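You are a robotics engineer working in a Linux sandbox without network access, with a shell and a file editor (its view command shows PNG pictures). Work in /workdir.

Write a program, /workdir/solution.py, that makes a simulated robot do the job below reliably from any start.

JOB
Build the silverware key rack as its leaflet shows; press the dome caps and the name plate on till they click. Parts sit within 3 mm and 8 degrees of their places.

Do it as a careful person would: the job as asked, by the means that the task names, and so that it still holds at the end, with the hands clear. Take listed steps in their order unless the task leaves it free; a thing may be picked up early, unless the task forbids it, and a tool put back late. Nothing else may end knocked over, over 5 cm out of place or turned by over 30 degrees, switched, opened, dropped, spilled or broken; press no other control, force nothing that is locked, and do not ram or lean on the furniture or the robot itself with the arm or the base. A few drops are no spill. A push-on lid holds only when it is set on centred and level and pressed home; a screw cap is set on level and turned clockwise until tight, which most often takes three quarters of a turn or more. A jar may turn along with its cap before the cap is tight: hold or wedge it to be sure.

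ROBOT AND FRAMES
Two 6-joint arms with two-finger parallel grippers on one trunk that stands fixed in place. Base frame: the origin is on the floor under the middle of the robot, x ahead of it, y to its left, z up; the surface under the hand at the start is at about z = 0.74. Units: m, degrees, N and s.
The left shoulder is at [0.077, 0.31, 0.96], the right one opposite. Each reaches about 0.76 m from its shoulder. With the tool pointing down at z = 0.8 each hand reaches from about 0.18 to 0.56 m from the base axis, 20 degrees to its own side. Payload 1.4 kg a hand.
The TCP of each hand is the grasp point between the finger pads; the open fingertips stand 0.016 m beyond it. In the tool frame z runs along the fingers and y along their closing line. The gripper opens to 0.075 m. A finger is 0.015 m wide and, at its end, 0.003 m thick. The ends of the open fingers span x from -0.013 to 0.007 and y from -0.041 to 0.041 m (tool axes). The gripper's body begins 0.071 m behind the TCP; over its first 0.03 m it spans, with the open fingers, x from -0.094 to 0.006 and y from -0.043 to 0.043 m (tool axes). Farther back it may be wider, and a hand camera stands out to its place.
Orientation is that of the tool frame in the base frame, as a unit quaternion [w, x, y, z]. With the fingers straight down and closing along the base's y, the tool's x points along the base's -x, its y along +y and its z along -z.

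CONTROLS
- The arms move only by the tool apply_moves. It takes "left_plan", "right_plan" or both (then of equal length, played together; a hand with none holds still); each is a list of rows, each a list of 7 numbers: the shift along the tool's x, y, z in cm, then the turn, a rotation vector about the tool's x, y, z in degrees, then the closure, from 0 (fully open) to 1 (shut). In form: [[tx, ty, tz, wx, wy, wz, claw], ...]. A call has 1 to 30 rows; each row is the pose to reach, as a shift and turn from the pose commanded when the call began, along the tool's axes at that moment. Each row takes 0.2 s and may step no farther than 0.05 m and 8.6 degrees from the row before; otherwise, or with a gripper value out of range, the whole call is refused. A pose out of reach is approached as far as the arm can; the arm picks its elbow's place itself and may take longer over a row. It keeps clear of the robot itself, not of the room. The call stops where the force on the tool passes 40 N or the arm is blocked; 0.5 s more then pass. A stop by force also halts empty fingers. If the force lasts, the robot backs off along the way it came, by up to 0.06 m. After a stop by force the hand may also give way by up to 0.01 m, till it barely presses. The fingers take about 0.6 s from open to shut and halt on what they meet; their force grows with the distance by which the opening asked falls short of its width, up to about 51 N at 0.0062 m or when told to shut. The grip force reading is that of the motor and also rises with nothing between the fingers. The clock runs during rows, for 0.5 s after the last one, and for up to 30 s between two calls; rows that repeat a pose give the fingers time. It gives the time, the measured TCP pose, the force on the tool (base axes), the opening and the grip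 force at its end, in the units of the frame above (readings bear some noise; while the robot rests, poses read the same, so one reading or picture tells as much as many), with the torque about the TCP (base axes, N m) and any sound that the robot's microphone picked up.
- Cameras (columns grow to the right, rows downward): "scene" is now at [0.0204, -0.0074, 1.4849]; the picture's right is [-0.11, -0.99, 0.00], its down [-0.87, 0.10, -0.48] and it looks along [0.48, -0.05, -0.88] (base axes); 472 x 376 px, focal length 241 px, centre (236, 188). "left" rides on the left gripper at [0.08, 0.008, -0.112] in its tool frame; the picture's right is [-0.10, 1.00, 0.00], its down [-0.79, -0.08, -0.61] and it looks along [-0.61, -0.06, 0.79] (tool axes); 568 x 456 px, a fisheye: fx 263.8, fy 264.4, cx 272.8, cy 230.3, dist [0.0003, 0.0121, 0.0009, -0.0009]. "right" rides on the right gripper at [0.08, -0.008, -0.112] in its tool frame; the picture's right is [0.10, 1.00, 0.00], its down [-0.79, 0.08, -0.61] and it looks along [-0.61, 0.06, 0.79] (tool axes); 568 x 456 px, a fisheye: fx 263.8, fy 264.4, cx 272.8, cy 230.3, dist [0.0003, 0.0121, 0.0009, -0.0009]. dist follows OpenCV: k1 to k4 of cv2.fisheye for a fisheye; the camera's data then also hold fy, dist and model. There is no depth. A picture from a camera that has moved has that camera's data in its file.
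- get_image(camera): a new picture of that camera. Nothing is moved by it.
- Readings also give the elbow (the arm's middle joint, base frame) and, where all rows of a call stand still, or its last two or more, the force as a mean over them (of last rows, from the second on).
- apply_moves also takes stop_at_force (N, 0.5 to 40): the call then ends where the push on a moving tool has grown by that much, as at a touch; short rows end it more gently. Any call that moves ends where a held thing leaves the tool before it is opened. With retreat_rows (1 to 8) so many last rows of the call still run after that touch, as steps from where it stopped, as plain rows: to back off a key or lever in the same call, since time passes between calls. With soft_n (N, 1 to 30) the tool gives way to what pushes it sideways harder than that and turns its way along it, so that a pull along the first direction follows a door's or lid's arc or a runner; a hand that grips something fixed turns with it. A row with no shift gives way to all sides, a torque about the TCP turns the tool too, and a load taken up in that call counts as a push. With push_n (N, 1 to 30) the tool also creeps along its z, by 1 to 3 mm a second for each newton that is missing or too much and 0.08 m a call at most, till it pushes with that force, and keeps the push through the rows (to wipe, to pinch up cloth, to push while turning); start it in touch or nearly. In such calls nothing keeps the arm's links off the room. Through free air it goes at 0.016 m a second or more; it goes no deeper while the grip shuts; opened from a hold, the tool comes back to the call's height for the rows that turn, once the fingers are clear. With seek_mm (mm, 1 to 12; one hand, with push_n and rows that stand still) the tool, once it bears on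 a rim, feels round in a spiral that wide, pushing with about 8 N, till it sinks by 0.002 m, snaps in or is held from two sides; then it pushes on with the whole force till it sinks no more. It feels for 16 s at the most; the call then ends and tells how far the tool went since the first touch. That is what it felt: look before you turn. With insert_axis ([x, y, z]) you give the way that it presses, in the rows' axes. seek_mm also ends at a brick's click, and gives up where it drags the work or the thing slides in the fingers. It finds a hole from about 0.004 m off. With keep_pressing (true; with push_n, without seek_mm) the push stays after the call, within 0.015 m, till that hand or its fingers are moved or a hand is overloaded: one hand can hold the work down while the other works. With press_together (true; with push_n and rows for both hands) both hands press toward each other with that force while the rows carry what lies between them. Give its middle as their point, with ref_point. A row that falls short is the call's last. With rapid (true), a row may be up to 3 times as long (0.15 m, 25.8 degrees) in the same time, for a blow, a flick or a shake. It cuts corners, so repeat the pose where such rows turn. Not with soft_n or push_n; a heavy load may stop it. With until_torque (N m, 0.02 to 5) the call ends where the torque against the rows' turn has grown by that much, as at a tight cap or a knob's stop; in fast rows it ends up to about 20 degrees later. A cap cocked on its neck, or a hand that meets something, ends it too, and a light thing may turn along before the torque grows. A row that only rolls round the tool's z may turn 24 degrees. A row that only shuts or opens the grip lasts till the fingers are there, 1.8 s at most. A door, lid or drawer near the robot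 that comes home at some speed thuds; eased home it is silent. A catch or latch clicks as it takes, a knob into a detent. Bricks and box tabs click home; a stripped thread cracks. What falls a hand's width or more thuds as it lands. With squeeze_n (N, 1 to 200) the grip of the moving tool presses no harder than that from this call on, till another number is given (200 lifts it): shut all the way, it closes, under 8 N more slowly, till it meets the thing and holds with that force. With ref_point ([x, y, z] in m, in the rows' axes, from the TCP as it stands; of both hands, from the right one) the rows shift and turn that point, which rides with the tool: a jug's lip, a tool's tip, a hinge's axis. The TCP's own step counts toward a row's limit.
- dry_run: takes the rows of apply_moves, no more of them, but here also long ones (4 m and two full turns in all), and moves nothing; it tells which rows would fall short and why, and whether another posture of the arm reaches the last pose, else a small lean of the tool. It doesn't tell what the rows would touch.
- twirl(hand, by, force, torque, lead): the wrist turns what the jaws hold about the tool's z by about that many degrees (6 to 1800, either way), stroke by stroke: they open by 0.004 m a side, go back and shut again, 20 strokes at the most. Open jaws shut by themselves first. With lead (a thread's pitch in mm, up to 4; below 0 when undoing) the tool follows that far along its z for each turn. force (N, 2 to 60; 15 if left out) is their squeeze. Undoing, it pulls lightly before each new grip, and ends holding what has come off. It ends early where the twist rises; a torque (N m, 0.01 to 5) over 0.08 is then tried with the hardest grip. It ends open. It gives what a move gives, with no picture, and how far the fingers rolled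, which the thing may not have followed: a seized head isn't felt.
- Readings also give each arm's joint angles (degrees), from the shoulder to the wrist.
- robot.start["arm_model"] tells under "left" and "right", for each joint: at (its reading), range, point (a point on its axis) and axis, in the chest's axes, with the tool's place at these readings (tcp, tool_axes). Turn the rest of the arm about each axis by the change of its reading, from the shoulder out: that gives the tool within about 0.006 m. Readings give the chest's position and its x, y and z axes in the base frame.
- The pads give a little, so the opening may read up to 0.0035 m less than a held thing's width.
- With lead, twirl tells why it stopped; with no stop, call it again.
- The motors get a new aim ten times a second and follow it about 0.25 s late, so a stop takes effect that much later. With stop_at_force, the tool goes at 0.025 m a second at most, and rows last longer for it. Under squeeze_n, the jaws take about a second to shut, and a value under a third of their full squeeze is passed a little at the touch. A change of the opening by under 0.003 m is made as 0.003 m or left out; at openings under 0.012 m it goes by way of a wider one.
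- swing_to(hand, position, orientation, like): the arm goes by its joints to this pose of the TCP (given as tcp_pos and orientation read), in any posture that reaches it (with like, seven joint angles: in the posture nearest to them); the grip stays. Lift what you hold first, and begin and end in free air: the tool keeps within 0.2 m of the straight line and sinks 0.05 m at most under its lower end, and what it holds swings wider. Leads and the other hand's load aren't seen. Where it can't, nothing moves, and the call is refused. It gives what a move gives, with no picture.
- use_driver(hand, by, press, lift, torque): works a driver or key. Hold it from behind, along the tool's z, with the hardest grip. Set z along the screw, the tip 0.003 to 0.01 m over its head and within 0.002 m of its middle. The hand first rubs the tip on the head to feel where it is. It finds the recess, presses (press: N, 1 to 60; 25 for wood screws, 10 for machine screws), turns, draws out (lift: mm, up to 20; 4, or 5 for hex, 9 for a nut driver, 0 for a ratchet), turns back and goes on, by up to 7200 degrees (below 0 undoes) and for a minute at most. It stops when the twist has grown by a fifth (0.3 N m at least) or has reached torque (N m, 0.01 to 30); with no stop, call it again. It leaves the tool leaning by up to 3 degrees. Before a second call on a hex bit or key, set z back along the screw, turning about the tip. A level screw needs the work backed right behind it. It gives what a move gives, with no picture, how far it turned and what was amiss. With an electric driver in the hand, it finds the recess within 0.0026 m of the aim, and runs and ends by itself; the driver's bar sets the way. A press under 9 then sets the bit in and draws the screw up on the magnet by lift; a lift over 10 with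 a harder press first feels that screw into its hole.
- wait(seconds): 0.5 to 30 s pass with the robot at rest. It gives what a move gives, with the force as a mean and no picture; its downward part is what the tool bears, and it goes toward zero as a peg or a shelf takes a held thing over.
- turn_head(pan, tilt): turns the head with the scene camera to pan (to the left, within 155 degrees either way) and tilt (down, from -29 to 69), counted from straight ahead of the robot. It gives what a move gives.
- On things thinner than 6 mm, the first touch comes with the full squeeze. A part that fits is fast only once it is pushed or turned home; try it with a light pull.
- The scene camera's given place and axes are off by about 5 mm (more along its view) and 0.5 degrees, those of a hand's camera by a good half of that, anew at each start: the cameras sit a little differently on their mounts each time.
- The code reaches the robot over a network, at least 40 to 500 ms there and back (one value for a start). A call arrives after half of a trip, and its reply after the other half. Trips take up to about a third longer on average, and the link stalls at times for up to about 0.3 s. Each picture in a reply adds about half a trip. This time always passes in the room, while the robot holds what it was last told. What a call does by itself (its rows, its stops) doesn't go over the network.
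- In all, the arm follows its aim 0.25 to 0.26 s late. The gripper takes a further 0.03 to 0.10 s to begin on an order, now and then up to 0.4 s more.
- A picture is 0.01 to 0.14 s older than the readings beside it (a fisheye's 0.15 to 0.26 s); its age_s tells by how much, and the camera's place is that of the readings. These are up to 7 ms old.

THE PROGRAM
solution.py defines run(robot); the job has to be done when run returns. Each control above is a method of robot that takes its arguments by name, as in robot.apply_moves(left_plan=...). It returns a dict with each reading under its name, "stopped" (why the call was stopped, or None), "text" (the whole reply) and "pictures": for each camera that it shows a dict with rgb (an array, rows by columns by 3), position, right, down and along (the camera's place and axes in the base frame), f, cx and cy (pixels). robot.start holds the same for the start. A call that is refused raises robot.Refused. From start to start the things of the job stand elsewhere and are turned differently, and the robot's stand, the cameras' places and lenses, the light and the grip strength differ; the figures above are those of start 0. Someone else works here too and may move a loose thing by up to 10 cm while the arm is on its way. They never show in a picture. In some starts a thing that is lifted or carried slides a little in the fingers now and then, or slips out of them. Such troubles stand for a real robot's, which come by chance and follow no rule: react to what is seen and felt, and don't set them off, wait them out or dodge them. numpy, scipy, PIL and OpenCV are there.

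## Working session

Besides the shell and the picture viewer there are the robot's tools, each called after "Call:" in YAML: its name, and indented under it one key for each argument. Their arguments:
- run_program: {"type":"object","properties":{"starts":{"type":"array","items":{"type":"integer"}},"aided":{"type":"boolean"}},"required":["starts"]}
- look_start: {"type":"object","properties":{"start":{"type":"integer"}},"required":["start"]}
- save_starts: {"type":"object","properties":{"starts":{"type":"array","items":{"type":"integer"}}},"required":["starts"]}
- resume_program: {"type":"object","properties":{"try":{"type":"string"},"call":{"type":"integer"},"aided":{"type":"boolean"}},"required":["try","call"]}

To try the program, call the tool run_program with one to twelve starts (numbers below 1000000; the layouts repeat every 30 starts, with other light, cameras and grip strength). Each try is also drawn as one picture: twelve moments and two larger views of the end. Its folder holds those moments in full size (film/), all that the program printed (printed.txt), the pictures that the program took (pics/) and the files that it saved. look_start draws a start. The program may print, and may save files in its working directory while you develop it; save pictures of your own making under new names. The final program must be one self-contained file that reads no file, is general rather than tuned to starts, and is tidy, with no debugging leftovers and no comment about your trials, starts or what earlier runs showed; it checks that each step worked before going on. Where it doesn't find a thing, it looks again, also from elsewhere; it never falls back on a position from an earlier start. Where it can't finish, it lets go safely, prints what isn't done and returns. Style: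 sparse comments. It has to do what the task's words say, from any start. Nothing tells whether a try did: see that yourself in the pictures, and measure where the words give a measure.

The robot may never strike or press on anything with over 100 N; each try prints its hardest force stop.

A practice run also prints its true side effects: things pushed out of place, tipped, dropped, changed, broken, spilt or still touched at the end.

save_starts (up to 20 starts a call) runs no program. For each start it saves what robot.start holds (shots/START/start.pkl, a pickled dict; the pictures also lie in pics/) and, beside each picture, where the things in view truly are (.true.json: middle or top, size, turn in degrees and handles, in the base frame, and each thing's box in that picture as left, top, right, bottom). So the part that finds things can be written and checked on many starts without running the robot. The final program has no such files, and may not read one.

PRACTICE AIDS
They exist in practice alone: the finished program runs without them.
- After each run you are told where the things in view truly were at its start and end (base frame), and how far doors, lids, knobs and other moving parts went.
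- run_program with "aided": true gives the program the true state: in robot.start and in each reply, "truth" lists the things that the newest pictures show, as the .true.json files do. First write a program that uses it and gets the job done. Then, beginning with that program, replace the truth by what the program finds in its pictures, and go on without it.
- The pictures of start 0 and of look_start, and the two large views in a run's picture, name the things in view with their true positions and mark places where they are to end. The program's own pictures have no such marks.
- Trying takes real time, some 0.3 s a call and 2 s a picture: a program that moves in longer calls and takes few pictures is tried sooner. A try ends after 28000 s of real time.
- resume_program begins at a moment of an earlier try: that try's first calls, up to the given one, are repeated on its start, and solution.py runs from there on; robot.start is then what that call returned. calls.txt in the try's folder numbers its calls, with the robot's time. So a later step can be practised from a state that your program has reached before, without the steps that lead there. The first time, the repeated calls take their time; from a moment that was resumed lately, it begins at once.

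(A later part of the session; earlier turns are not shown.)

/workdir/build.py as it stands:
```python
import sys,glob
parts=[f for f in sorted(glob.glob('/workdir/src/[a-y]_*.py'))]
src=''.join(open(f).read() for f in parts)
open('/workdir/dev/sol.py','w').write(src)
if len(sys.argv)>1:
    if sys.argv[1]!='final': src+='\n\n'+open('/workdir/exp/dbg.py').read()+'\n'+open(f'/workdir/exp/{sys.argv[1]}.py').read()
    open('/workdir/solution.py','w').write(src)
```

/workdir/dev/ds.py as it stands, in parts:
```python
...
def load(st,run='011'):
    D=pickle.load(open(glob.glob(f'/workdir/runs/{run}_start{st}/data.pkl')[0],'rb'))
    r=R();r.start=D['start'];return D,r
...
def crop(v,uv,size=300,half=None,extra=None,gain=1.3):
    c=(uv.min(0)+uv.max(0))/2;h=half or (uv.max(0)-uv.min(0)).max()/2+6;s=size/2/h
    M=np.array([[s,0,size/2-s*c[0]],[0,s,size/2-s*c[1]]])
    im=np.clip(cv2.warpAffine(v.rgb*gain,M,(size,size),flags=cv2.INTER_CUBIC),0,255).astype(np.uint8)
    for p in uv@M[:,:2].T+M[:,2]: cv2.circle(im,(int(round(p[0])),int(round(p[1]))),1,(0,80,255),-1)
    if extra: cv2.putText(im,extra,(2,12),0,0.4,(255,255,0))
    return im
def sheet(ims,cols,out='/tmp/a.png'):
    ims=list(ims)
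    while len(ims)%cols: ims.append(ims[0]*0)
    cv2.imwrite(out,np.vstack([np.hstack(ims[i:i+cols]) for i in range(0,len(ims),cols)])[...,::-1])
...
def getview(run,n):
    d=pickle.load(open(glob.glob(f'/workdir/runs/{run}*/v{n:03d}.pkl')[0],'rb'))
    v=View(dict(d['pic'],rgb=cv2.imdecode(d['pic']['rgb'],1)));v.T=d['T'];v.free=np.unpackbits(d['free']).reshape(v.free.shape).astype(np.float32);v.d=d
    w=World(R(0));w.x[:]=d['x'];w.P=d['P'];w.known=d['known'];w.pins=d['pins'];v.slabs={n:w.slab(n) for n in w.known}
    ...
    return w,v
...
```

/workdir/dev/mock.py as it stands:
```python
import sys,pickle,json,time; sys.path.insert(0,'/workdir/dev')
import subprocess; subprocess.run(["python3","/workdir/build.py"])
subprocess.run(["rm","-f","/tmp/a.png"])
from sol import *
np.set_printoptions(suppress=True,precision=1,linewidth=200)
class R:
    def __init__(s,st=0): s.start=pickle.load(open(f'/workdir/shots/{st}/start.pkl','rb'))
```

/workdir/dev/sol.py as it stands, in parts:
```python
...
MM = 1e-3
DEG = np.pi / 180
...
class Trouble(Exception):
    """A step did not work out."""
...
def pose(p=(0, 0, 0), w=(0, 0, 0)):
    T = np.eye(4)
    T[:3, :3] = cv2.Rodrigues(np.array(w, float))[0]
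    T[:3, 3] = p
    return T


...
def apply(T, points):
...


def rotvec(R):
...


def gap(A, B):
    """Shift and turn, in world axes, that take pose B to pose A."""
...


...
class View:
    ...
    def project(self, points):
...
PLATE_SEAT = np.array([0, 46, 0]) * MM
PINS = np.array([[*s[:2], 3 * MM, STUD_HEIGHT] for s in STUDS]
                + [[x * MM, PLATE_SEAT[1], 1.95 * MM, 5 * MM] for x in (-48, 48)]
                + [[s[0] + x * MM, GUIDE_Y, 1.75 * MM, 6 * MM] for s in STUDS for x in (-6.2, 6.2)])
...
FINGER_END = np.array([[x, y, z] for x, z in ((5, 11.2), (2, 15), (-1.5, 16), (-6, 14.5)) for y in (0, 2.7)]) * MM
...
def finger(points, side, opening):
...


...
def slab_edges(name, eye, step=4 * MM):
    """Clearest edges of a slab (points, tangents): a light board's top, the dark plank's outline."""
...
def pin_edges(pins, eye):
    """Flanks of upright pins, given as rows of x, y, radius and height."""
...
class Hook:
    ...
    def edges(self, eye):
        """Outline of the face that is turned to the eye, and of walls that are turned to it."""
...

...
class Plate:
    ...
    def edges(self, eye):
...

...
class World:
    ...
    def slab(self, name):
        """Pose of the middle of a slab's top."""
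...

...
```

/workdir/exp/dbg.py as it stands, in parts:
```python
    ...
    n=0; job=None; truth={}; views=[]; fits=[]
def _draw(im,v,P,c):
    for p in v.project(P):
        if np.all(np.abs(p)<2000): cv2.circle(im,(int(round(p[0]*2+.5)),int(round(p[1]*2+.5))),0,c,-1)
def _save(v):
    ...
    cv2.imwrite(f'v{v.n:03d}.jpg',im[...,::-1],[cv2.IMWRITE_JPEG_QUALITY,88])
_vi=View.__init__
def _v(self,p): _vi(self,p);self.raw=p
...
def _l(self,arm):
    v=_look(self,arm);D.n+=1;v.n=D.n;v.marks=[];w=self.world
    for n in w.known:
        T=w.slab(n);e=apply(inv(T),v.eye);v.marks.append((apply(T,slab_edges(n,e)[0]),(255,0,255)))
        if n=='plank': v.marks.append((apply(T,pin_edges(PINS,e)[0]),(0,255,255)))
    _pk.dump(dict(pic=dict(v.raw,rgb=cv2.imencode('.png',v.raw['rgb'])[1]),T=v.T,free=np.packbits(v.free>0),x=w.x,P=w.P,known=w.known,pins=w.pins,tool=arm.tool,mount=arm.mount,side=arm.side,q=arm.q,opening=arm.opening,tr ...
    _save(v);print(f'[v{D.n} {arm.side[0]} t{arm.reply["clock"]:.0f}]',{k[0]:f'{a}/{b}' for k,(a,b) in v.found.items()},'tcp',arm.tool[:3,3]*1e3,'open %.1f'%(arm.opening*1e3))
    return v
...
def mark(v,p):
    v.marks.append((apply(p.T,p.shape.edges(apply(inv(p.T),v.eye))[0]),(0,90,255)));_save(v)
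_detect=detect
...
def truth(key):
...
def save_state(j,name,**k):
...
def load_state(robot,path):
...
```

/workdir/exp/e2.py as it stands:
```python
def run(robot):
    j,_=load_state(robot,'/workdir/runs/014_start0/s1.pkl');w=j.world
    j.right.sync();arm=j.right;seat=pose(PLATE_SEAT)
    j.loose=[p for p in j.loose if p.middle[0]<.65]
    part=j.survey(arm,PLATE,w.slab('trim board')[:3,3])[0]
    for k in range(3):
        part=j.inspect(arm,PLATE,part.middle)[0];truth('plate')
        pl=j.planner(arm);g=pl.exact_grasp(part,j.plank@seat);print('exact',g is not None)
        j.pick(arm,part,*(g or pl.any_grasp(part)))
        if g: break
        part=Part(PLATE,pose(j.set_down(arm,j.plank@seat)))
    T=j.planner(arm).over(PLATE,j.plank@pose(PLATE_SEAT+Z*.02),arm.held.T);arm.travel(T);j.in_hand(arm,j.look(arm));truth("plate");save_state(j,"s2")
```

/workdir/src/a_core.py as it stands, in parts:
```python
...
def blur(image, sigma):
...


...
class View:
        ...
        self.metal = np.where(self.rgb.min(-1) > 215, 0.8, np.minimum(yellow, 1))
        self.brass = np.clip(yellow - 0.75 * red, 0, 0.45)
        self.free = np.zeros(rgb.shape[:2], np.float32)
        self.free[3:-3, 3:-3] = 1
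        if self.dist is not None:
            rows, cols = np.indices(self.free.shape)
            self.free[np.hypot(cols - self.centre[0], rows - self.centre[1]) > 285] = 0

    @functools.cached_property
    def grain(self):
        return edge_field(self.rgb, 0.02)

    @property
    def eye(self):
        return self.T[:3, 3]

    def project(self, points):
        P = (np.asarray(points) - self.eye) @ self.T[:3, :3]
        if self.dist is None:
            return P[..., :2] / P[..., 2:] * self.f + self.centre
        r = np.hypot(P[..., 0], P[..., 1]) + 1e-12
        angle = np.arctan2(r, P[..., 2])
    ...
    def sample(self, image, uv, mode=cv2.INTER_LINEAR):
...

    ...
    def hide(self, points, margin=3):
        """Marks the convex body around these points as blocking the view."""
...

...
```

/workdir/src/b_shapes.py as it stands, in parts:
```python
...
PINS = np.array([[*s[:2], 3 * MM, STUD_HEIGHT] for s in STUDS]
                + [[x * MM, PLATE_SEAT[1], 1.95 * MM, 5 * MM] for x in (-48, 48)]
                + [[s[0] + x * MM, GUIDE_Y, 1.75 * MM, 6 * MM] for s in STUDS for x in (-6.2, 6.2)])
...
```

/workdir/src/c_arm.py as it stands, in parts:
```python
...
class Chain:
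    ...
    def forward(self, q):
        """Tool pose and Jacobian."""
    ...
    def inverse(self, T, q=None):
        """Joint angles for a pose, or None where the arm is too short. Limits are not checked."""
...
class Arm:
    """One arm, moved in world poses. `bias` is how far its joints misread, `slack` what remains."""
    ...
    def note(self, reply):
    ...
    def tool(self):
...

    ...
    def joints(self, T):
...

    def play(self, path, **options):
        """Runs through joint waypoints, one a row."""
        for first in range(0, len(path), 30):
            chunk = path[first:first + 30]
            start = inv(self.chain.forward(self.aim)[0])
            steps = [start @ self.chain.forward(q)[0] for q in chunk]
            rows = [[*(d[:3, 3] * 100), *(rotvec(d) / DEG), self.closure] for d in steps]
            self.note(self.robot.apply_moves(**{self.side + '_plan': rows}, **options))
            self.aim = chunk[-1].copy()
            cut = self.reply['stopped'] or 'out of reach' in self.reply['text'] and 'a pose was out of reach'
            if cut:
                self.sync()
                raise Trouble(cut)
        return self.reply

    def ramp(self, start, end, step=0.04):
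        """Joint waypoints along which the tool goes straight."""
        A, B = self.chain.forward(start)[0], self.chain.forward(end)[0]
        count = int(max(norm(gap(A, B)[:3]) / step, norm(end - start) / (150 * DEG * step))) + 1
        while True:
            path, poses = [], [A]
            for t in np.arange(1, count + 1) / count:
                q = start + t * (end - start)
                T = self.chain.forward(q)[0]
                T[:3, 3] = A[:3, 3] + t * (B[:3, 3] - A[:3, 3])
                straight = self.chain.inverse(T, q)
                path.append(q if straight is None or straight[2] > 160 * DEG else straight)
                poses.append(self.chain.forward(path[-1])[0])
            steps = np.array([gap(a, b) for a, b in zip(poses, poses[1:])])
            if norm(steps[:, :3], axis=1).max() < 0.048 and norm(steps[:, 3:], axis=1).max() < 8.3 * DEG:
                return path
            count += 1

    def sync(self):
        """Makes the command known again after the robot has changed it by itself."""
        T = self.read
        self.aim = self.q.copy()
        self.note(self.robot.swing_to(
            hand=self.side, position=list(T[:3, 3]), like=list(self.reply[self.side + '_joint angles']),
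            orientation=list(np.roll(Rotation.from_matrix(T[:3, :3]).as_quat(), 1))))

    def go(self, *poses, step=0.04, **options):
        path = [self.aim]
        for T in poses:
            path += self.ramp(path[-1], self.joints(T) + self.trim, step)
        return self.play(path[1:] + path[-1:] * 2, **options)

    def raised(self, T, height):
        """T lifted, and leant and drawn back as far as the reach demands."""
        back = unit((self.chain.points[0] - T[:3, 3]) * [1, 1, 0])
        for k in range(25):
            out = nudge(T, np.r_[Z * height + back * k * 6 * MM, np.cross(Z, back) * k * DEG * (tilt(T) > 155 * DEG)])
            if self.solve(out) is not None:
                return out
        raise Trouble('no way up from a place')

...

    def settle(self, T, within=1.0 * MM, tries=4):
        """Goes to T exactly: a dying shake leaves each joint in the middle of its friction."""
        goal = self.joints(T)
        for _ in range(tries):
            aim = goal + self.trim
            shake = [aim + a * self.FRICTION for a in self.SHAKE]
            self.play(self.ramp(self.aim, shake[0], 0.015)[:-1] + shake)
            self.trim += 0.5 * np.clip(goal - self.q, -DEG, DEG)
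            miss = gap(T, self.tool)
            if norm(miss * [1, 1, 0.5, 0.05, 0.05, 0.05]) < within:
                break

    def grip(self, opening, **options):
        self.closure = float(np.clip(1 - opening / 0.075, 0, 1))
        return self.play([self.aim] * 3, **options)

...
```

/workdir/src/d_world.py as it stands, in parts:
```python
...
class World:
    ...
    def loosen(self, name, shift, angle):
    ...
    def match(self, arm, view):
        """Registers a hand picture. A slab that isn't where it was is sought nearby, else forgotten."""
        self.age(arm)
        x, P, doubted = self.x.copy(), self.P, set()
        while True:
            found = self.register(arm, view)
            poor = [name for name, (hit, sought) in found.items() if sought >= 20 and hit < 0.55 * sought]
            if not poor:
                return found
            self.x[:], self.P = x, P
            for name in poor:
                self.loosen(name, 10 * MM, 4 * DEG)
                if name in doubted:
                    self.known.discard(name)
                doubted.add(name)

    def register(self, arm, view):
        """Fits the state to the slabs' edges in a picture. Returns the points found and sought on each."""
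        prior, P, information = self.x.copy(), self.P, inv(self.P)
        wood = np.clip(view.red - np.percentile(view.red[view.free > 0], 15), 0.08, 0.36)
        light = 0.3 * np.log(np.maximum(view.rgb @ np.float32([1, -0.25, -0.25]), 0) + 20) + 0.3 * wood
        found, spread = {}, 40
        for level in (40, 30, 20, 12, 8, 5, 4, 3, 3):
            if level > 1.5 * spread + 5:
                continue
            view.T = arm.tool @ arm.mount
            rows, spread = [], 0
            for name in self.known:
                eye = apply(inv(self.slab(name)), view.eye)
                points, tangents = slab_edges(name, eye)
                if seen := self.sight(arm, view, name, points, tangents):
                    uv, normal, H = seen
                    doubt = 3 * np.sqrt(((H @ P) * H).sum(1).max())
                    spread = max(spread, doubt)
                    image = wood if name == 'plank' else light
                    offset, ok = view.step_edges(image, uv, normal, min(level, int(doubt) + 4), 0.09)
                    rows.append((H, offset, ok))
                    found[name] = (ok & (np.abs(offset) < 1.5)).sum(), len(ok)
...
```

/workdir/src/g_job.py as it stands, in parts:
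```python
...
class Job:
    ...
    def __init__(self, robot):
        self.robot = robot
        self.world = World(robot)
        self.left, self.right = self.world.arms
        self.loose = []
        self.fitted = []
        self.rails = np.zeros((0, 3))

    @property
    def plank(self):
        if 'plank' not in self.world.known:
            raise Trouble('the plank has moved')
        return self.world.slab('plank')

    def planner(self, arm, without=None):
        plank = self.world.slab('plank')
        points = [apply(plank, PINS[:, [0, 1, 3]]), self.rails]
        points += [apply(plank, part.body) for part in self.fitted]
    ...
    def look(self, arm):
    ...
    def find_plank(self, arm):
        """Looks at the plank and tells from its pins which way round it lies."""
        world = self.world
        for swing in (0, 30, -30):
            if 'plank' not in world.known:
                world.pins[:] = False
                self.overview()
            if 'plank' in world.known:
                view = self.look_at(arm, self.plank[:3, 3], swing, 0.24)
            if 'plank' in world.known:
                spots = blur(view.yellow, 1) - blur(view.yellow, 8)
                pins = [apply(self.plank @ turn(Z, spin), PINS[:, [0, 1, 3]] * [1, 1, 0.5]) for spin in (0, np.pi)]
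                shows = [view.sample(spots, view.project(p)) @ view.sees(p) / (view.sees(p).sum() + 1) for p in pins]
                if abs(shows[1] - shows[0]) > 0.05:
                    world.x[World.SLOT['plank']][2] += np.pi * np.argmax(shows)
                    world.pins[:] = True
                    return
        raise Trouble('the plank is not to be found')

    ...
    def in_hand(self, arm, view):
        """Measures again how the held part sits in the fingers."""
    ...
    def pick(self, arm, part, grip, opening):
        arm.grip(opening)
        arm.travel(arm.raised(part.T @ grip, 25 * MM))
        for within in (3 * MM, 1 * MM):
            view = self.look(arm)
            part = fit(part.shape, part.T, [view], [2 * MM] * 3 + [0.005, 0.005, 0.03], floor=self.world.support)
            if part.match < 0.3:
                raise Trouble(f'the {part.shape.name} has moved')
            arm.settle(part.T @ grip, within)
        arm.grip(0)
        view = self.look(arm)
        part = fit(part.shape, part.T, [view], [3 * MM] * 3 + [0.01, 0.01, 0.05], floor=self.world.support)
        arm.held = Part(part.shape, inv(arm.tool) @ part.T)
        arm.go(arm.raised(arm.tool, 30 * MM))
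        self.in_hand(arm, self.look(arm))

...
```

Call:
resume_program:
  try: "014_start0"
  call: 58
  aided: true

```text
start 0: the program ran to its end; ended at 205 s after 26 calls; force stops 0; side effects: rack plate is still touched; picture: runs/018_start0/film.png
truly, at the start (base frame, m): key rack plank middle [0.527, -0.075, 0.749], turned -90.0 degrees; spoon hook middle [0.539, 0.217, 0.769], turned -92.0 degrees; fork hook middle [0.536, 0.371, 0.769], turned 104.0 degrees; fork hook middle [0.545, 0.277, 0.769], turned -92.0 degrees; spoon hook middle [0.537, 0.157, 0.769], turned -92.0 degrees; dome cap middle [0.438, -0.457, 0.75], turned -162.0 degrees; dome cap middle [0.524, -0.255, 0.755], turned 72.0 degrees; dome cap middle [0.432, -0.364, 0.747], turned -75.0 degrees; dome cap middle [0.505, -0.322, 0.755], turned -134.0 degrees; name plate middle [0.545, -0.35, 0.762], turned -90.0 degrees; trim board middle [0.51, -0.35, 0.75], turned -90.0 degrees; hook board middle [0.544, 0.247, 0.744], turned -92.0 degrees
truly, at the end (base frame, m): key rack plank middle [0.29, 0.015, 0.749], turned 101.0 degrees; spoon hook middle [0.539, 0.217, 0.769], turned -92.0 degrees; fork hook middle [0.536, 0.371, 0.769], turned 104.0 degrees; fork hook middle [0.545, 0.277, 0.769], turned -92.0 degrees; spoon hook middle [0.537, 0.157, 0.769], turned -92.0 degrees; dome cap middle [0.438, -0.457, 0.75], turned -162.0 degrees; name plate middle [0.249, 0.002, 0.776], turned 100.0 degrees; hook board middle [0.544, 0.247, 0.744], turned -92.0 degrees; trim board middle [0.51, -0.35, 0.75], turned -90.0 degrees
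[v1 r t160] {'t': '156/160'} tcp [ 515.4 -358.4  894.2] open 74.8
[v2 r t162] {'t': '155/160', 'p': '20/21'} tcp [ 517.7 -352.3  881.1] open 74.8
  detect [('plate', [537.0, -356.0, 761.0], 0, 0.7)]
[v3 r t167] {'t': '125/130'} tcp [ 546.7 -369.4  851. ] open 74.8
[v4 r t170] {'t': '124/128', 'p': '23/25'} tcp [ 545.3 -342.9  823. ] open 74.8
  detect [('plate', [537.0, -358.0, 763.0], 0, 0.74)]
exact True
> pick right
[v5 r t179] {'t': '134/139'} tcp [ 539.4 -355.3  799.7] open 39.8
[v6 r t187] {'t': '102/106'} tcp [ 535.8 -359.3  765.4] open 39.8
[v7 r t196] {'t': '111/116'} tcp [ 537.3 -361.9  765.4] open 21.6
[v8 r t197] {'t': '110/117'} tcp [ 527.4 -359.6  770.6] open 21.6
  held: pad at [ 4.  -0.9  3.6] up [ -2.8  -0.  -57.2] match 0.53
[v9 r t205] {'h': '21/21', 'p': '93/93'} tcp [245.3   7.7 780.2] open 21.3
  held: pad at [ 5.3 -0.5  2.1] up [ -2.3   0.  -57.3] match 0.60
  TRUE name plate [0.249, 0.002, 0.776] 100.0 4 [0.77, 0.782] rel [-4.9 42.7 27. ] -1
STATE s2 clock 205.1
```

```bash
cd /workdir && python3 - <<'E'
p='src/c_arm.py';s=open(p).read()
i=s.index('    def play(');j=s.index('    def sync(')
s=s[:i]+'''    def play(self, path, **options):
        """Commands joint waypoints, one a row, with more rows where a step is too long."""
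        aims = [self.aim]
        for q in path:
            step = gap(self.chain.forward(q)[0], self.chain.forward(aims[-1])[0])
            count = int(max(norm(step[:3]) / 0.047, norm(step[3:]) / (8.1 * DEG))) + 1
            aims += list(np.linspace(aims[-1], q, count + 1)[1:])
        for first in range(1, len(aims), 30):
            chunk = aims[first:first + 30]
            start = inv(self.chain.forward(self.aim)[0])
            steps = [start @ self.chain.forward(q)[0] for q in chunk]
            rows = [[*(d[:3, 3] * 100), *(rotvec(d) / DEG), self.closure] for d in steps]
            reply = self.note(self.robot.apply_moves(**{self.side + '_plan': rows}, **options))
            self.aim = chunk[-1].copy()
            cut = reply['stopped'] or 'out of reach' in reply['text'] and 'a pose was out of reach'
            if cut or 'push_n' in options:
                self.sync()
            if cut and 'push_n' not in options:
                raise Trouble(cut)
        return reply

    def ramp(self, start, end, step):
        """Joint waypoints along which the tool goes straight."""
        A, B = self.chain.forward(start)[0], self.chain.forward(end)[0]
        count = int(max(norm(gap(A, B)[:3]) / step, norm(end - start) / (180 * DEG * step))) + 1
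        path = []
        for t in np.arange(1, count + 1) / count:
            q = start + t * (end - start)
            T = self.chain.forward(q)[0]
            T[:3, 3] = A[:3, 3] + t * (B[:3, 3] - A[:3, 3])
            straight = self.chain.inverse(T, q)
            path.append(q if straight is None or not 22 * DEG < straight[2] < 160 * DEG else straight)
        return path

'''+s[j:]
i=s.index('    def go(');j=s.index('    def raised(')
s=s[:i]+'''    def go(self, *poses, step=0.04, **options):
        """Goes straight through these poses, each joint's command leading by its friction."""
        path = [self.q]
        for T in poses:
            path += self.ramp(path[-1], self.joints(T), step)
        lead = 0.8 * np.abs(self.FRICTION) * np.clip(np.diff(path, axis=0) / (0.2 * DEG), -1, 1)
        aims = list(path[1:] + lead + self.trim)
        return self.play(aims + aims[-1:] * 2, **options)

'''+s[j:]
s=s.replace("""            self.play(self.ramp(self.aim, shake[0], 0.015)[:-1] + shake)
            self.trim += 0.5 * np.clip(goal - self.q, -DEG, DEG)
""","""            self.play(self.ramp(self.aim, shake[0], 0.015)[:-1] + shake)
            self.trim[:] = np.clip(self.trim + 0.5 * (goal - self.q), -0.7 * DEG, 0.7 * DEG)
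""")
open(p,'w').write(s)
p='src/g_job.py';s=open(p).read()
s=s.replace("[2 * MM] * 3 + [0.005, 0.005, 0.03], floor=self.world.support)","[3 * MM, 3 * MM, 1.5 * MM, 0.005, 0.005, 0.03])")
s=s.replace("[3 * MM] * 3 + [0.01, 0.01, 0.05], floor=self.world.support)","[3 * MM, 3 * MM, 1.5 * MM, 0.01, 0.01, 0.05])")
open(p,'w').write(s)
p='exp/dbg.py';s=open(p).read()
s+='''
_st=Arm.settle
def _s(self,T,*a,**k):
    t=self.reply['clock'];r=_st(self,T,*a,**k);m=gap(self.tool,T);print('  settle %.0fs'%(self.reply['clock']-t),m[:3]*1e3,m[3:]/DEG);return r
Arm.settle=_s
def extra(r): return [l for l in r['text'].split('\\n') if not l.startswith(('left_','right_','chest','head','clock')) and 'joints allow' not in l]
'''
open(p,'w').write(s)
p='exp/e2.py';s=open(p).read()
s=s.replace(''';truth("plate");save_state(j,"s2")''',''';truth("plate")
    for k in range(2):
        arm.settle(j.plank@pose(PLATE_SEAT+Z*.008)@inv(arm.held.T));j.in_hand(arm,j.look(arm));truth('plate')
        m=gap(inv(j.plank)@arm.tool@arm.held.T,seat);print('EST',m[:3]*1e3,m[3:]/DEG)
    save_state(j,"s2")
    for k in range(2):
        r=arm.play([arm.aim]*5,push_n=15,seek_mm=4);print(extra(r),r['right_wrist_force'])
        j.in_hand(arm,j.look(arm));truth('plate')
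        m=gap(inv(j.plank)@arm.tool@arm.held.T,seat);print('EST',m[:3]*1e3,m[3:]/DEG)
''')
open(p,'w').write(s)
E
python3 build.py e2
```

```text
(no output)
```

Call:
resume_program:
  try: "014_start0"
  call: 58
  aided: true

```text
start 0: the program ran to its end; ended at 274 s after 42 calls; force stops 0; side effects: rack plate is still touched; picture: runs/019_start0/film.png
truly, at the start (base frame, m): key rack plank middle [0.527, -0.075, 0.749], turned -90.0 degrees; spoon hook middle [0.539, 0.217, 0.769], turned -92.0 degrees; fork hook middle [0.536, 0.371, 0.769], turned 104.0 degrees; fork hook middle [0.545, 0.277, 0.769], turned -92.0 degrees; spoon hook middle [0.537, 0.157, 0.769], turned -92.0 degrees; dome cap middle [0.438, -0.457, 0.75], turned -162.0 degrees; dome cap middle [0.524, -0.255, 0.755], turned 72.0 degrees; dome cap middle [0.432, -0.364, 0.747], turned -75.0 degrees; dome cap middle [0.505, -0.322, 0.755], turned -134.0 degrees; name plate middle [0.545, -0.35, 0.762], turned -90.0 degrees; trim board middle [0.51, -0.35, 0.75], turned -90.0 degrees; hook board middle [0.544, 0.247, 0.744], turned -92.0 degrees
truly, at the end (base frame, m): key rack plank middle [0.29, 0.015, 0.749], turned 101.0 degrees; spoon hook middle [0.539, 0.217, 0.769], turned -92.0 degrees; fork hook middle [0.536, 0.371, 0.769], turned 104.0 degrees; fork hook middle [0.545, 0.277, 0.769], turned -92.0 degrees; spoon hook middle [0.537, 0.157, 0.769], turned -92.0 degrees; dome cap middle [0.438, -0.457, 0.75], turned -162.0 degrees; name plate middle [0.247, 0.002, 0.758], turned 100.0 degrees; hook board middle [0.544, 0.247, 0.744], turned -92.0 degrees; trim board middle [0.51, -0.35, 0.75], turned -90.0 degrees
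[v1 r t158] {'t': '152/156'} tcp [ 514.9 -355.8  887.5] open 74.8
[v2 r t161] {'t': '155/160', 'p': '21/22'} tcp [ 518.7 -350.5  878.5] open 74.8
  detect [('plate', [537.0, -356.0, 761.0], 0, 0.71)]
[v3 r t166] {'t': '123/128'} tcp [ 542.9 -372.9  836.6] open 74.8
[v4 r t170] {'t': '120/125', 'p': '22/24'} tcp [ 548.2 -341.1  831.3] open 74.8
  detect [('plate', [537.0, -358.0, 763.0], 0, 0.77)]
exact True
> pick right
[v5 r t177] {'t': '131/137'} tcp [ 538.1 -357.7  800. ] open 39.8
  settle 11s [ 0.5 -0.3  0.5] [-0.  -0.1  0.1]
[v6 r t188] {'t': '120/125'} tcp [ 537.  -357.   775.3] open 39.8
  settle 11s [-0.1 -0.2 -0.9] [-0.   0.   0.1]
[v7 r t201] {'t': '120/124'} tcp [ 536.7 -356.9  775.1] open 21.1
[v8 r t202] {'t': '116/121'} tcp [ 536.3 -356.8  805.5] open 21.1
  held: pad at [-0.1 -0.3  7.6] up [  0.3   0.3 -57.3] match 0.82
[v9 r t213] {'h': '14/20', 'p': '75/87'} tcp [241.7   6.3 778.4] open 20.9
  held: pad at [ 0.7 -0.3  9.5] up [  0.8   0.6 -57.3] match 0.86
  TRUE name plate [0.245, 0.002, 0.761] 100.0 1 [0.758, 0.764] rel [-4.2 46.7 12. ] -1
  settle 15s [0.2 1.  1.3] [ 0.4 -0.1  0.2]
[v10 r t228] {'h': '13/19', 'p': '85/89'} tcp [243.1   8.5 775. ] open 20.9
  held: pad at [ 0.6 -0.4  9.7] up [  1.7   0.8 -57.3] match 0.86
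  TRUE name plate [0.247, 0.003, 0.758] 100.0 0 [0.756, 0.76] rel [-3.6 44.5  9. ] -1
EST [ 2.7 -0.1  8.3] [-0.3 -1.   0.2]
  settle 8s [-0.7  0.3  0.7] [ 0.  0. -0.]
[v11 r t236] {'h': '12/20', 'p': '86/86'} tcp [243.4   6.8 775.1] open 20.9
  held: pad at [ 0.7 -0.4  9.6] up [  2.    1.  -57.3] match 0.86
  TRUE name plate [0.246, 0.002, 0.759] 100.0 1 [0.756, 0.761] rel [-4.4 45.7 10. ] -1
EST [ 0.8 -0.1  8.4] [-0.3 -0.3 -0.1]
STATE s2 clock 235.6
['the right tool went since the first touch: [0.0001, -0.0003, -0.0005]'] [-0.3, 1.8, 10.2]
[v12 r t255] {'h': '11/18', 'p': '86/86'} tcp [243.2   8.1 773.6] open 20.9
  held: pad at [ 0.5 -0.4  9.2] up [  1.9   1.1 -57.3] match 0.87
  TRUE name plate [0.247, 0.002, 0.758] 100.0 0 [0.756, 0.76] rel [-4.6 44.7  9. ] -1
EST [ 2.8 -0.1  7.4] [-0.9 -1.  -0.1]
['the right tool went since the first touch: [-0.0002, -0.0001, -0.0001]'] [-1.6, -4.3, 9.8]
[v13 r t274] {'h': '14/18', 'p': '86/87'} tcp [242.9   9.5 773.6] open 20.9
  held: pad at [ 0.5 -0.4  9.1] up [  1.6   1.2 -57.3] match 0.86
  TRUE name plate [0.247, 0.002, 0.758] 100.0 1 [0.756, 0.76] rel [-4.6 44.7  9. ] -1
EST [ 4.7 -0.2  7.5] [-1.7 -0.9 -0.3]
```

```bash
cd /workdir && cat > dev/vw.py <<'E'
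from ds import *
# vw.py RUN n[:x0,y0,x1,y1] ... overlay from the saved pkl (raw pixel coords)
run=sys.argv[1];A=sys.argv[2:];cols=1 if len(A)==1 else 2 if len(A)<=4 else 3;W=1500//cols if cols>1 else 1100;box=[0,0,568,320];ims=[]
for a in A:
    n,*b=a.split(':');box=list(map(int,b[0].split(','))) if b else box
    w,v=getview(run,int(n));s=W/(box[2]-box[0])
    im=np.clip(cv2.resize(cv2.imdecode(v.d['pic']['rgb'],1)[box[1]:box[3],box[0]:box[2]],None,fx=s,fy=s,interpolation=cv2.INTER_CUBIC)*1.25,0,255).astype(np.uint8)
    def dots(P,c):
        for p in (v.project(P)+.5-box[:2])*s-.5:
            if np.abs(p).max()<4000: cv2.circle(im,(int(round(p[0])),int(round(p[1]))),1,c,-1)
    for k,T in v.slabs.items():
        e=apply(inv(T),v.eye);dots(apply(T,slab_edges(k,e)[0]),(255,0,255))
        if k=='plank': dots(apply(T,pin_edges(PINS,e)[0]),(0,255,255))
    f=glob.glob(f'/workdir/runs/{run}*/m{int(n):03d}.pkl')
    for P,c in pickle.load(open(f[0],'rb')) if f else []: dots(P,c)
    cv2.putText(im,n,(3,16),0,.6,(255,255,0),2);ims.append(im[:,:W])
H=max(i.shape[0] for i in ims);ims=[np.pad(i,((0,H-i.shape[0]),(0,W-i.shape[1]),(0,0))) for i in ims]
sheet(ims,cols)
E
python3 - <<'E'
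p='/workdir/exp/dbg.py';s=open(p).read()
s=s.replace("""    v.marks.append((apply(p.T,p.shape.edges(apply(inv(p.T),v.eye))[0]),(0,90,255)));_save(v)""","""    v.marks.append((apply(p.T,p.shape.edges(apply(inv(p.T),v.eye))[0]),(0,90,255)));_pk.dump(v.marks,open(f'm{v.n:03d}.pkl','wb'))""")
i=s.index("    for n in w.known:\n        T=w.slab(n)");j=s.index("    _pk.dump(dict(pic")
s=s[:i]+s[j:]
s=s.replace("_save(v);print","print")
i=s.index("def _draw");j=s.index("_vi=View")
s=s[:i]+s[j:]
open(p,'w').write(s)
E
cd dev && python3 vw.py 019 11
```

```text
(no output)
```

View /tmp/a.png

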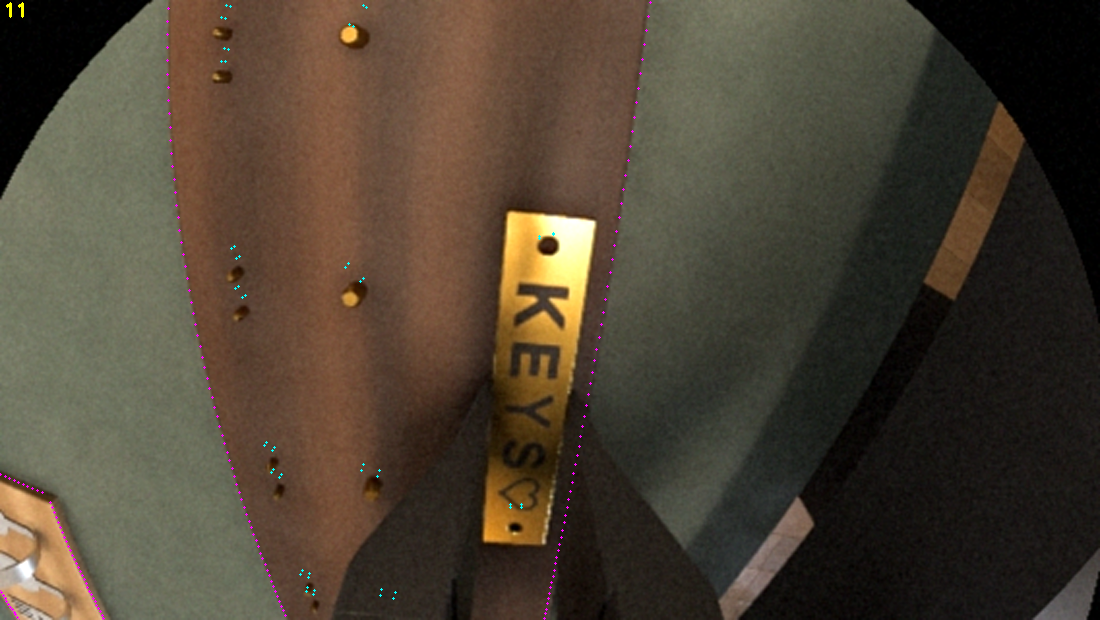

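```bash
cd /workdir && python3 - <<'E'
p='src/d_world.py';s=open(p).read()
s=s.replace('''    def register(self, arm, view):''','''    def slide(self, arm, view):
        """Shifts the state along the plank till its pins line up: the long edges don't tell that."""
        plank, pins = self.slab('plank'), PINS[self.pins][:, [0, 1, 3]] * [1, 1, 0.6]
        shifts = np.arange(-16, 16.1, 0.5) * MM
        uv = view.project(apply(plank, pins + shifts[:, None, None] * X))
        score = (view.sample(view.spots, uv) * view.sample(view.free, uv)).sum(1)
        best = (score * np.exp(-(shifts / 0.03) ** 2)).argmax()
        if score[best] > 0.5 and abs(shifts[best]) > 0.6 * MM:
            tool, jacobian = arm.chain.forward(arm.q + arm.bias)
            hand = -np.r_[plank[:3, 0], np.cross(apply(plank, pins.mean(0)) - tool[:3, 3], plank[:3, 0])]
            row = np.zeros(len(self.x))
            row[self.SLOT[arm.side]], row[self.SLOT['plank']] = np.r_[hand @ jacobian, hand], plank[:3, 0]
            self.x += self.P @ row * shifts[best] / (row @ self.P @ row + (0.3 * MM) ** 2)

    def register(self, arm, view):''')
s=s.replace("""                continue
            view.T = arm.tool @ arm.mount
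            rows, spread""","""                continue
            view.T = arm.tool @ arm.mount
            if level == 4 and 'plank' in found and self.pins.any():
                self.slide(arm, view)
                view.T = arm.tool @ arm.mount
            rows, spread""")
s=s.replace("""        found, spread = {}, 40
        for level in (40, 30, 20, 12, 8, 5, 4, 3, 3):""","""        found, spread = {}, 40
        for level in (40, 30, 20, 12, 8, 5, 4, 3, 3, 3):""")
open(p,'w').write(s)
p='src/a_core.py';s=open(p).read()
s=s.replace('''    @property
    def eye(self):''','''    @functools.cached_property
    def spots(self):
        return blur(self.yellow, 1.5) - blur(self.yellow, 8)

    @property
    def eye(self):''')
open(p,'w').write(s)
p='src/g_job.py';s=open(p).read()
s=s.replace("""                spots = blur(view.yellow, 1) - blur(view.yellow, 8)
""","").replace("view.sample(spots,","view.sample(view.spots,")
open(p,'w').write(s)
p='src/b_shapes.py';s=open(p).read()
s=s.replace("1.95 * MM, 5 * MM]","1.95 * MM, 6.5 * MM]")
open(p,'w').write(s)
E
python3 build.py; cd dev; cat > u9.py <<'E'
from ds import *
for n in (9,11):
  for dx in (0,-5,10):
    w,v=getview('019',n);w.x[25]+=dx*MM;w.loosen('plank',4*MM,0);a=v.arm
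    v.hide(apply(a.tool,a.held.body),5)
    pins=PINS[:,[0,1,3]]*[1,1,.6];uv=v.project(apply(w.slab('plank'),pins+np.arange(-16,16.1,2)[:,None,None]*MM*X))
    if dx==0: print((v.sample(v.spots,uv)*v.sample(v.free,uv)).sum(1).round(2))
    f=w.match(a,v);print(f,gap(inv(w.slab('plank'))@a.tool@a.held.T,pose(PLATE_SEAT))[:3]*1e3)
E
python3 u9.py
```

```text
[-0.1 -0.1 -0.2 -0.3  0.4  1.3  0.7  0.1 -0.2  0.1  2.   4.   3.2  1.1  0.3 -0.   0.1]
{'plank': (np.int64(83), 90), 'hook board': (np.int64(11), 20)} [-4.6  0.8 12.5]
{'plank': (np.int64(84), 91), 'hook board': (np.int64(12), 20)} [-4.7  0.9 12.6]
{'plank': (np.int64(80), 88), 'hook board': (np.int64(12), 20)} [-4.4  0.7 12.3]
[-0.  -0.1 -0.2 -0.3  0.5  1.5  0.8 -0.1 -0.5 -0.   2.1  4.4  3.5  0.9 -0.1 -0.3 -0. ]
{'plank': (np.int64(85), 86), 'hook board': (np.int64(12), 21)} [-4.9 -0.4  7.8]
{'plank': (np.int64(85), 86), 'hook board': (np.int64(18), 20)} [-4.9 -0.5  7.9]
{'plank': (np.int64(85), 86), 'hook board': (np.int64(12), 20)} [-4.9 -0.4  7.7]
```

```bash
cd /workdir && sed -i 's/if sought >= 20 and hit < 0.55 \* sought\]/if hit < 0.55 * sought - 6]/' src/d_world.py && cat > cn.sh <<'E'
#!/bin/bash
# call numbers of the saved states of a run
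d=$(ls -d /workdir/runs/$1*); grep STATE $d/printed.txt | while read a n b t; do echo $n $(awk -v t=$t '$2<=t+0.15{c=$1} END{print c}' $d/calls.txt); done
E
chmod +x cn.sh; ./cn.sh 019; grep -n "235\.\|236\." runs/019_start0/calls.txt; cat >> exp/dbg.py <<'E'
def est(j,arm,seat,key):
    j.in_hand(arm,j.look(arm));truth(key)
    m=gap(inv(j.plank)@arm.tool@arm.held.T,seat);print('  EST',m[:3]*1e3,m[3:]/DEG);return m
E
cat > exp/e4.py <<'E'
def run(robot):
    j,_=load_state(robot,'/workdir/runs/019_start0/s2.pkl');w=j.world
    arm=j.right;seat=pose(PLATE_SEAT);w.loosen('plank',4*MM,0);j.look(arm)
    for k in range(2):
        arm.settle(j.plank@pose(PLATE_SEAT+Z*.011)@inv(arm.held.T));est(j,arm,seat,'plate')
    save_state(j,"s3")
    r=arm.play([arm.aim]*5,push_n=15,seek_mm=4);print(extra(r),r['right_wrist_force'],r['clock'])
    est(j,arm,seat,'plate')
    r=arm.play([arm.aim]*10,push_n=25);print(extra(r),r['right_wrist_force'],r['clock'])
    est(j,arm,seat,'plate')
E
python3 build.py e4
```

```text
s2 94
93:93 235.6 s apply_moves
94:94 235.7 s get_image
```

Call:
resume_program:
  try: "019_start0"
  call: 94
  aided: true

```text
start 0: the program ran to its end; ended at 283 s after 16 calls; force stops 0; side effects: rack plate is still touched; picture: runs/020_start0/film.png
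truly, at the start (base frame, m): key rack plank middle [0.527, -0.075, 0.749], turned -90.0 degrees; spoon hook middle [0.539, 0.217, 0.769], turned -92.0 degrees; fork hook middle [0.536, 0.371, 0.769], turned 104.0 degrees; fork hook middle [0.545, 0.277, 0.769], turned -92.0 degrees; spoon hook middle [0.537, 0.157, 0.769], turned -92.0 degrees; dome cap middle [0.438, -0.457, 0.75], turned -162.0 degrees; dome cap middle [0.524, -0.255, 0.755], turned 72.0 degrees; dome cap middle [0.432, -0.364, 0.747], turned -75.0 degrees; dome cap middle [0.505, -0.322, 0.755], turned -134.0 degrees; name plate middle [0.545, -0.35, 0.762], turned -90.0 degrees; trim board middle [0.51, -0.35, 0.75], turned -90.0 degrees; hook board middle [0.544, 0.247, 0.744], turned -92.0 degrees
truly, at the end (base frame, m): key rack plank middle [0.29, 0.015, 0.749], turned 101.0 degrees; spoon hook middle [0.539, 0.217, 0.769], turned -92.0 degrees; fork hook middle [0.536, 0.371, 0.769], turned 104.0 degrees; fork hook middle [0.545, 0.277, 0.769], turned -92.0 degrees; spoon hook middle [0.537, 0.157, 0.769], turned -92.0 degrees; dome cap middle [0.438, -0.457, 0.75], turned -162.0 degrees; name plate middle [0.247, 0.009, 0.758], turned 100.0 degrees; hook board middle [0.544, 0.247, 0.744], turned -92.0 degrees; trim board middle [0.51, -0.35, 0.75], turned -90.0 degrees
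[v1 r t237] {'p': '84/85', 'h': '10/18'} tcp [243.4   4.2 772.5] open 21.1
  settle 15s [-0.5 -0.3 -1.1] [-0.3 -0.2 -0.2]
[v2 r t252] {'p': '85/87', 'h': '14/21'} tcp [242.2  10.2 775.8] open 21.1
  held: pad at [ 0.2 -0.4  7.3] up [  2.2   1.  -57.2] match 0.86
  TRUE name plate [0.245, 0.006, 0.763] 100.0 1 [0.76, 0.767] rel [-0.2 45.9 14. ] -1
  EST [-0.2  0.4 11.4] [-0.1  0.3 -0.4]
  settle 8s [ 0.2 -0.2  0.7] [ 0.1  0.  -0.1]
[v3 r t259] {'p': '85/87', 'h': '22/22'} tcp [242.9  10.2 776.5] open 21.1
  held: pad at [ 0.4 -0.4  7. ] up [  1.9   1.1 -57.3] match 0.85
  TRUE name plate [0.245, 0.006, 0.764] 100.0 1 [0.761, 0.767] rel [-0.2 45.9 15. ] -1
  EST [ 0.6 -0.3 12.4] [-0.1  0.2 -0.1]
STATE s3 clock 259.2
['the right tool went since the first touch: [-0.0001, -0.0001, -0.0004]'] [-1.5, -6.8, 9.3] 278.2
[v4 r t279] {'p': '83/85', 'h': '17/17'} tcp [243.8  12.8 770.2] open 21.1
  held: pad at [ 0.5 -0.3  6.5] up [  2.2   1.2 -57.2] match 0.87
  TRUE name plate [0.247, 0.009, 0.758] 100.0 0 [0.756, 0.76] rel [ 2.3 43.4  9. ] -1
  EST [ 3.2 -2.2  6.6] [-1.4 -0.7 -0.2]
[] [-4.2, -4.0, 23.5] 281.9
[v5 r t283] {'p': '84/86', 'h': '18/18'} tcp [243.9  12.6 770.3] open 21.1
  held: pad at [ 0.6 -0.3  6.3] up [  3.    1.  -57.2] match 0.86
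  TRUE name plate [0.247, 0.009, 0.758] 100.0 0 [0.756, 0.76] rel [ 2.3 43.4  9. ] -1
  EST [ 3.  -2.2  6.9] [-1.3 -0.6 -0.2]
```

```bash
cd /workdir && ./cn.sh 020; python3 - <<'E'
p='/workdir/src/c_arm.py';s=open(p).read()
i=s.index('    def settle(');j=s.index('    def grip(')
s=s[:i]+'''    def shake(self, T):
        """Goes to T with a dying shake, which leaves each joint in the middle of its friction."""
        aim = self.joints(T) + self.trim
        shake = [aim + a * self.FRICTION for a in self.SHAKE]
        self.play(self.ramp(self.aim, shake[0], 0.015)[:-1] + shake)

    def settle(self, T, within=1.0 * MM, tries=4):
        """Goes to T exactly, in free air."""
        for _ in range(tries):
            self.shake(T)
            self.trim[:] = np.clip(self.trim + 0.5 * (self.joints(T) - self.q), -0.7 * DEG, 0.7 * DEG)
            if norm(gap(T, self.tool) * [1, 1, 0.5, 0.05, 0.05, 0.05]) < within:
                break

'''+s[j:]
open(p,'w').write(s)
E
cat > exp/e4.py <<'E'
def run(robot):
    j,_=load_state(robot,'/workdir/runs/020_start0/s3.pkl');w=j.world
    arm=j.right;seat=pose(PLATE_SEAT)
    for z in (.007,.004,.0,-.004):
        arm.shake(j.plank@pose(PLATE_SEAT+Z*z)@inv(arm.held.T));print(z,extra(arm.reply),arm.reply['right_wrist_force']);est(j,arm,seat,'plate')
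    for n in (8,15,25):
        r=arm.play([arm.aim]*10,push_n=n);print(extra(r),r['right_wrist_force'],r['clock'])
        est(j,arm,seat,'plate')
E
python3 build.py e4
```

```text
s3 104
```

Call:
resume_program:
  try: "020_start0"
  call: 104
  aided: true

```text
start 0: the program ran to its end; ended at 287 s after 18 calls; force stops 0; side effects: rack plank is still touched; rack plate is still touched; picture: runs/021_start0/film.png
truly, at the start (base frame, m): key rack plank middle [0.527, -0.075, 0.749], turned -90.0 degrees; spoon hook middle [0.539, 0.217, 0.769], turned -92.0 degrees; fork hook middle [0.536, 0.371, 0.769], turned 104.0 degrees; fork hook middle [0.545, 0.277, 0.769], turned -92.0 degrees; spoon hook middle [0.537, 0.157, 0.769], turned -92.0 degrees; dome cap middle [0.438, -0.457, 0.75], turned -162.0 degrees; dome cap middle [0.524, -0.255, 0.755], turned 72.0 degrees; dome cap middle [0.432, -0.364, 0.747], turned -75.0 degrees; dome cap middle [0.505, -0.322, 0.755], turned -134.0 degrees; name plate middle [0.545, -0.35, 0.762], turned -90.0 degrees; trim board middle [0.51, -0.35, 0.75], turned -90.0 degrees; hook board middle [0.544, 0.247, 0.744], turned -92.0 degrees
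truly, at the end (base frame, m): key rack plank middle [0.29, 0.015, 0.749], turned 101.0 degrees; spoon hook middle [0.539, 0.217, 0.769], turned -92.0 degrees; fork hook middle [0.536, 0.371, 0.769], turned 104.0 degrees; fork hook middle [0.545, 0.277, 0.769], turned -92.0 degrees; spoon hook middle [0.537, 0.157, 0.769], turned -92.0 degrees; dome cap middle [0.438, -0.457, 0.75], turned -162.0 degrees; dome cap middle [0.524, -0.255, 0.755], turned 72.0 degrees; dome cap middle [0.505, -0.322, 0.755], turned -134.0 degrees; name plate middle [0.245, 0.006, 0.755], turned 101.0 degrees; hook board middle [0.544, 0.247, 0.744], turned -92.0 degrees; trim board middle [0.51, -0.35, 0.75], turned -90.0 degrees
0.007 [] [-0.3, -1.9, -0.9]
[v1 r t264] {'h': '16/16', 'p': '83/84'} tcp [242.8   8.3 771.3] open 21.1
  held: pad at [ 0.5 -0.4  6.9] up [  2.6   1.1 -57.2] match 0.86
  TRUE name plate [0.245, 0.004, 0.759] 101.0 1 [0.756, 0.761] rel [-2.2 46.3 10. ] 0
  EST [-1.3  0.1  7.3] [ 0.  -0.5 -0. ]
0.004 [] [-0.7, -1.3, -1.4]
[v2 r t268] {'h': '13/13', 'p': '80/81'} tcp [242.7   9.5 768.2] open 21.1
  held: pad at [ 0.5 -0.3  7. ] up [  2.8   1.2 -57.2] match 0.85
  TRUE name plate [0.245, 0.006, 0.755] 101.0 1 [0.753, 0.758] rel [-0.2 45.9  6. ] 0
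  EST [ 0.  -0.1  4.1] [-0.1 -0.4  0. ]
0.0 [] [0.5, 2.3, 0.6]
[v3 r t272] {'h': '14/14', 'p': '81/81'} tcp [242.8   9.8 767.9] open 21.1
  held: pad at [ 0.5 -0.4  6.9] up [  2.8   1.4 -57.2] match 0.85
  TRUE name plate [0.245, 0.006, 0.755] 101.0 1 [0.752, 0.758] rel [-0.2 45.9  6. ] 0
  EST [ 0.3 -0.2  3.9] [-0.2  0.1  0.1]
-0.004 [] [0.4, -1.2, 1.8]
[v4 r t276] {'h': '14/14', 'p': '81/81'} tcp [242.7   9.9 767.8] open 21.1
  held: pad at [ 0.6 -0.4  6.9] up [  2.8   1.4 -57.2] match 0.85
  TRUE name plate [0.245, 0.006, 0.755] 101.0 1 [0.752, 0.758] rel [-0.2 45.9  6. ] 0
  EST [ 0.3 -0.2  3.9] [-0.3  0.3  0. ]
[] [-1.6, -2.0, 10.2] 278.7
[v5 r t280] {'h': '14/14', 'p': '81/81'} tcp [242.6   9.7 767.8] open 21.1
  held: pad at [ 0.6 -0.4  6.9] up [  2.9   1.5 -57.2] match 0.86
  TRUE name plate [0.245, 0.006, 0.755] 101.0 1 [0.752, 0.758] rel [-0.2 45.9  6. ] 0
  EST [ 0.2 -0.1  3.8] [-0.4  0.2  0.1]
[] [-1.6, -2.8, 14.4] 282.4
[v6 r t283] {'h': '14/14', 'p': '80/81'} tcp [242.5   9.7 767.6] open 21.1
  held: pad at [ 0.5 -0.4  6.9] up [  2.8   1.5 -57.2] match 0.85
  TRUE name plate [0.245, 0.006, 0.755] 101.0 1 [0.752, 0.758] rel [-0.2 45.9  6. ] 0
  EST [ 0.3 -0.2  3.6] [-0.7  0.6  0. ]
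[] [-3.9, -4.8, 22.9] 286.1
[v7 r t287] {'h': '15/15', 'p': '82/82'} tcp [242.4   9.8 767.9] open 21.1
  held: pad at [ 0.6 -0.4  6.8] up [  2.8   1.5 -57.2] match 0.85
  TRUE name plate [0.245, 0.006, 0.755] 101.0 2 [0.751, 0.759] rel [-0.2 45.9  6. ] 0
  EST [ 0.2 -0.1  4. ] [-0.9  1.2  0.2]
```

```bash
cd /workdir/dev && cat > u10.py <<'E'
from ds import *
ims=[]
for run,n in (('019',7),('019',8),('019',9),('019',11),('020',1),('020',2),('021',4),('021',7)):
    w,v=getview(run,n);a=v.arm;v.T=a.mount
    uv=np.vstack([v.project(finger(FINGER_END,s,a.opening)) for s in (1,-1)]+[[[230,100],[330,290]]])
    ims.append(crop(v,uv,375,extra=f'{run} {n}',gain=1.8))
sheet(ims,4)
E
python3 u10.py
```

```text
(no output)
```

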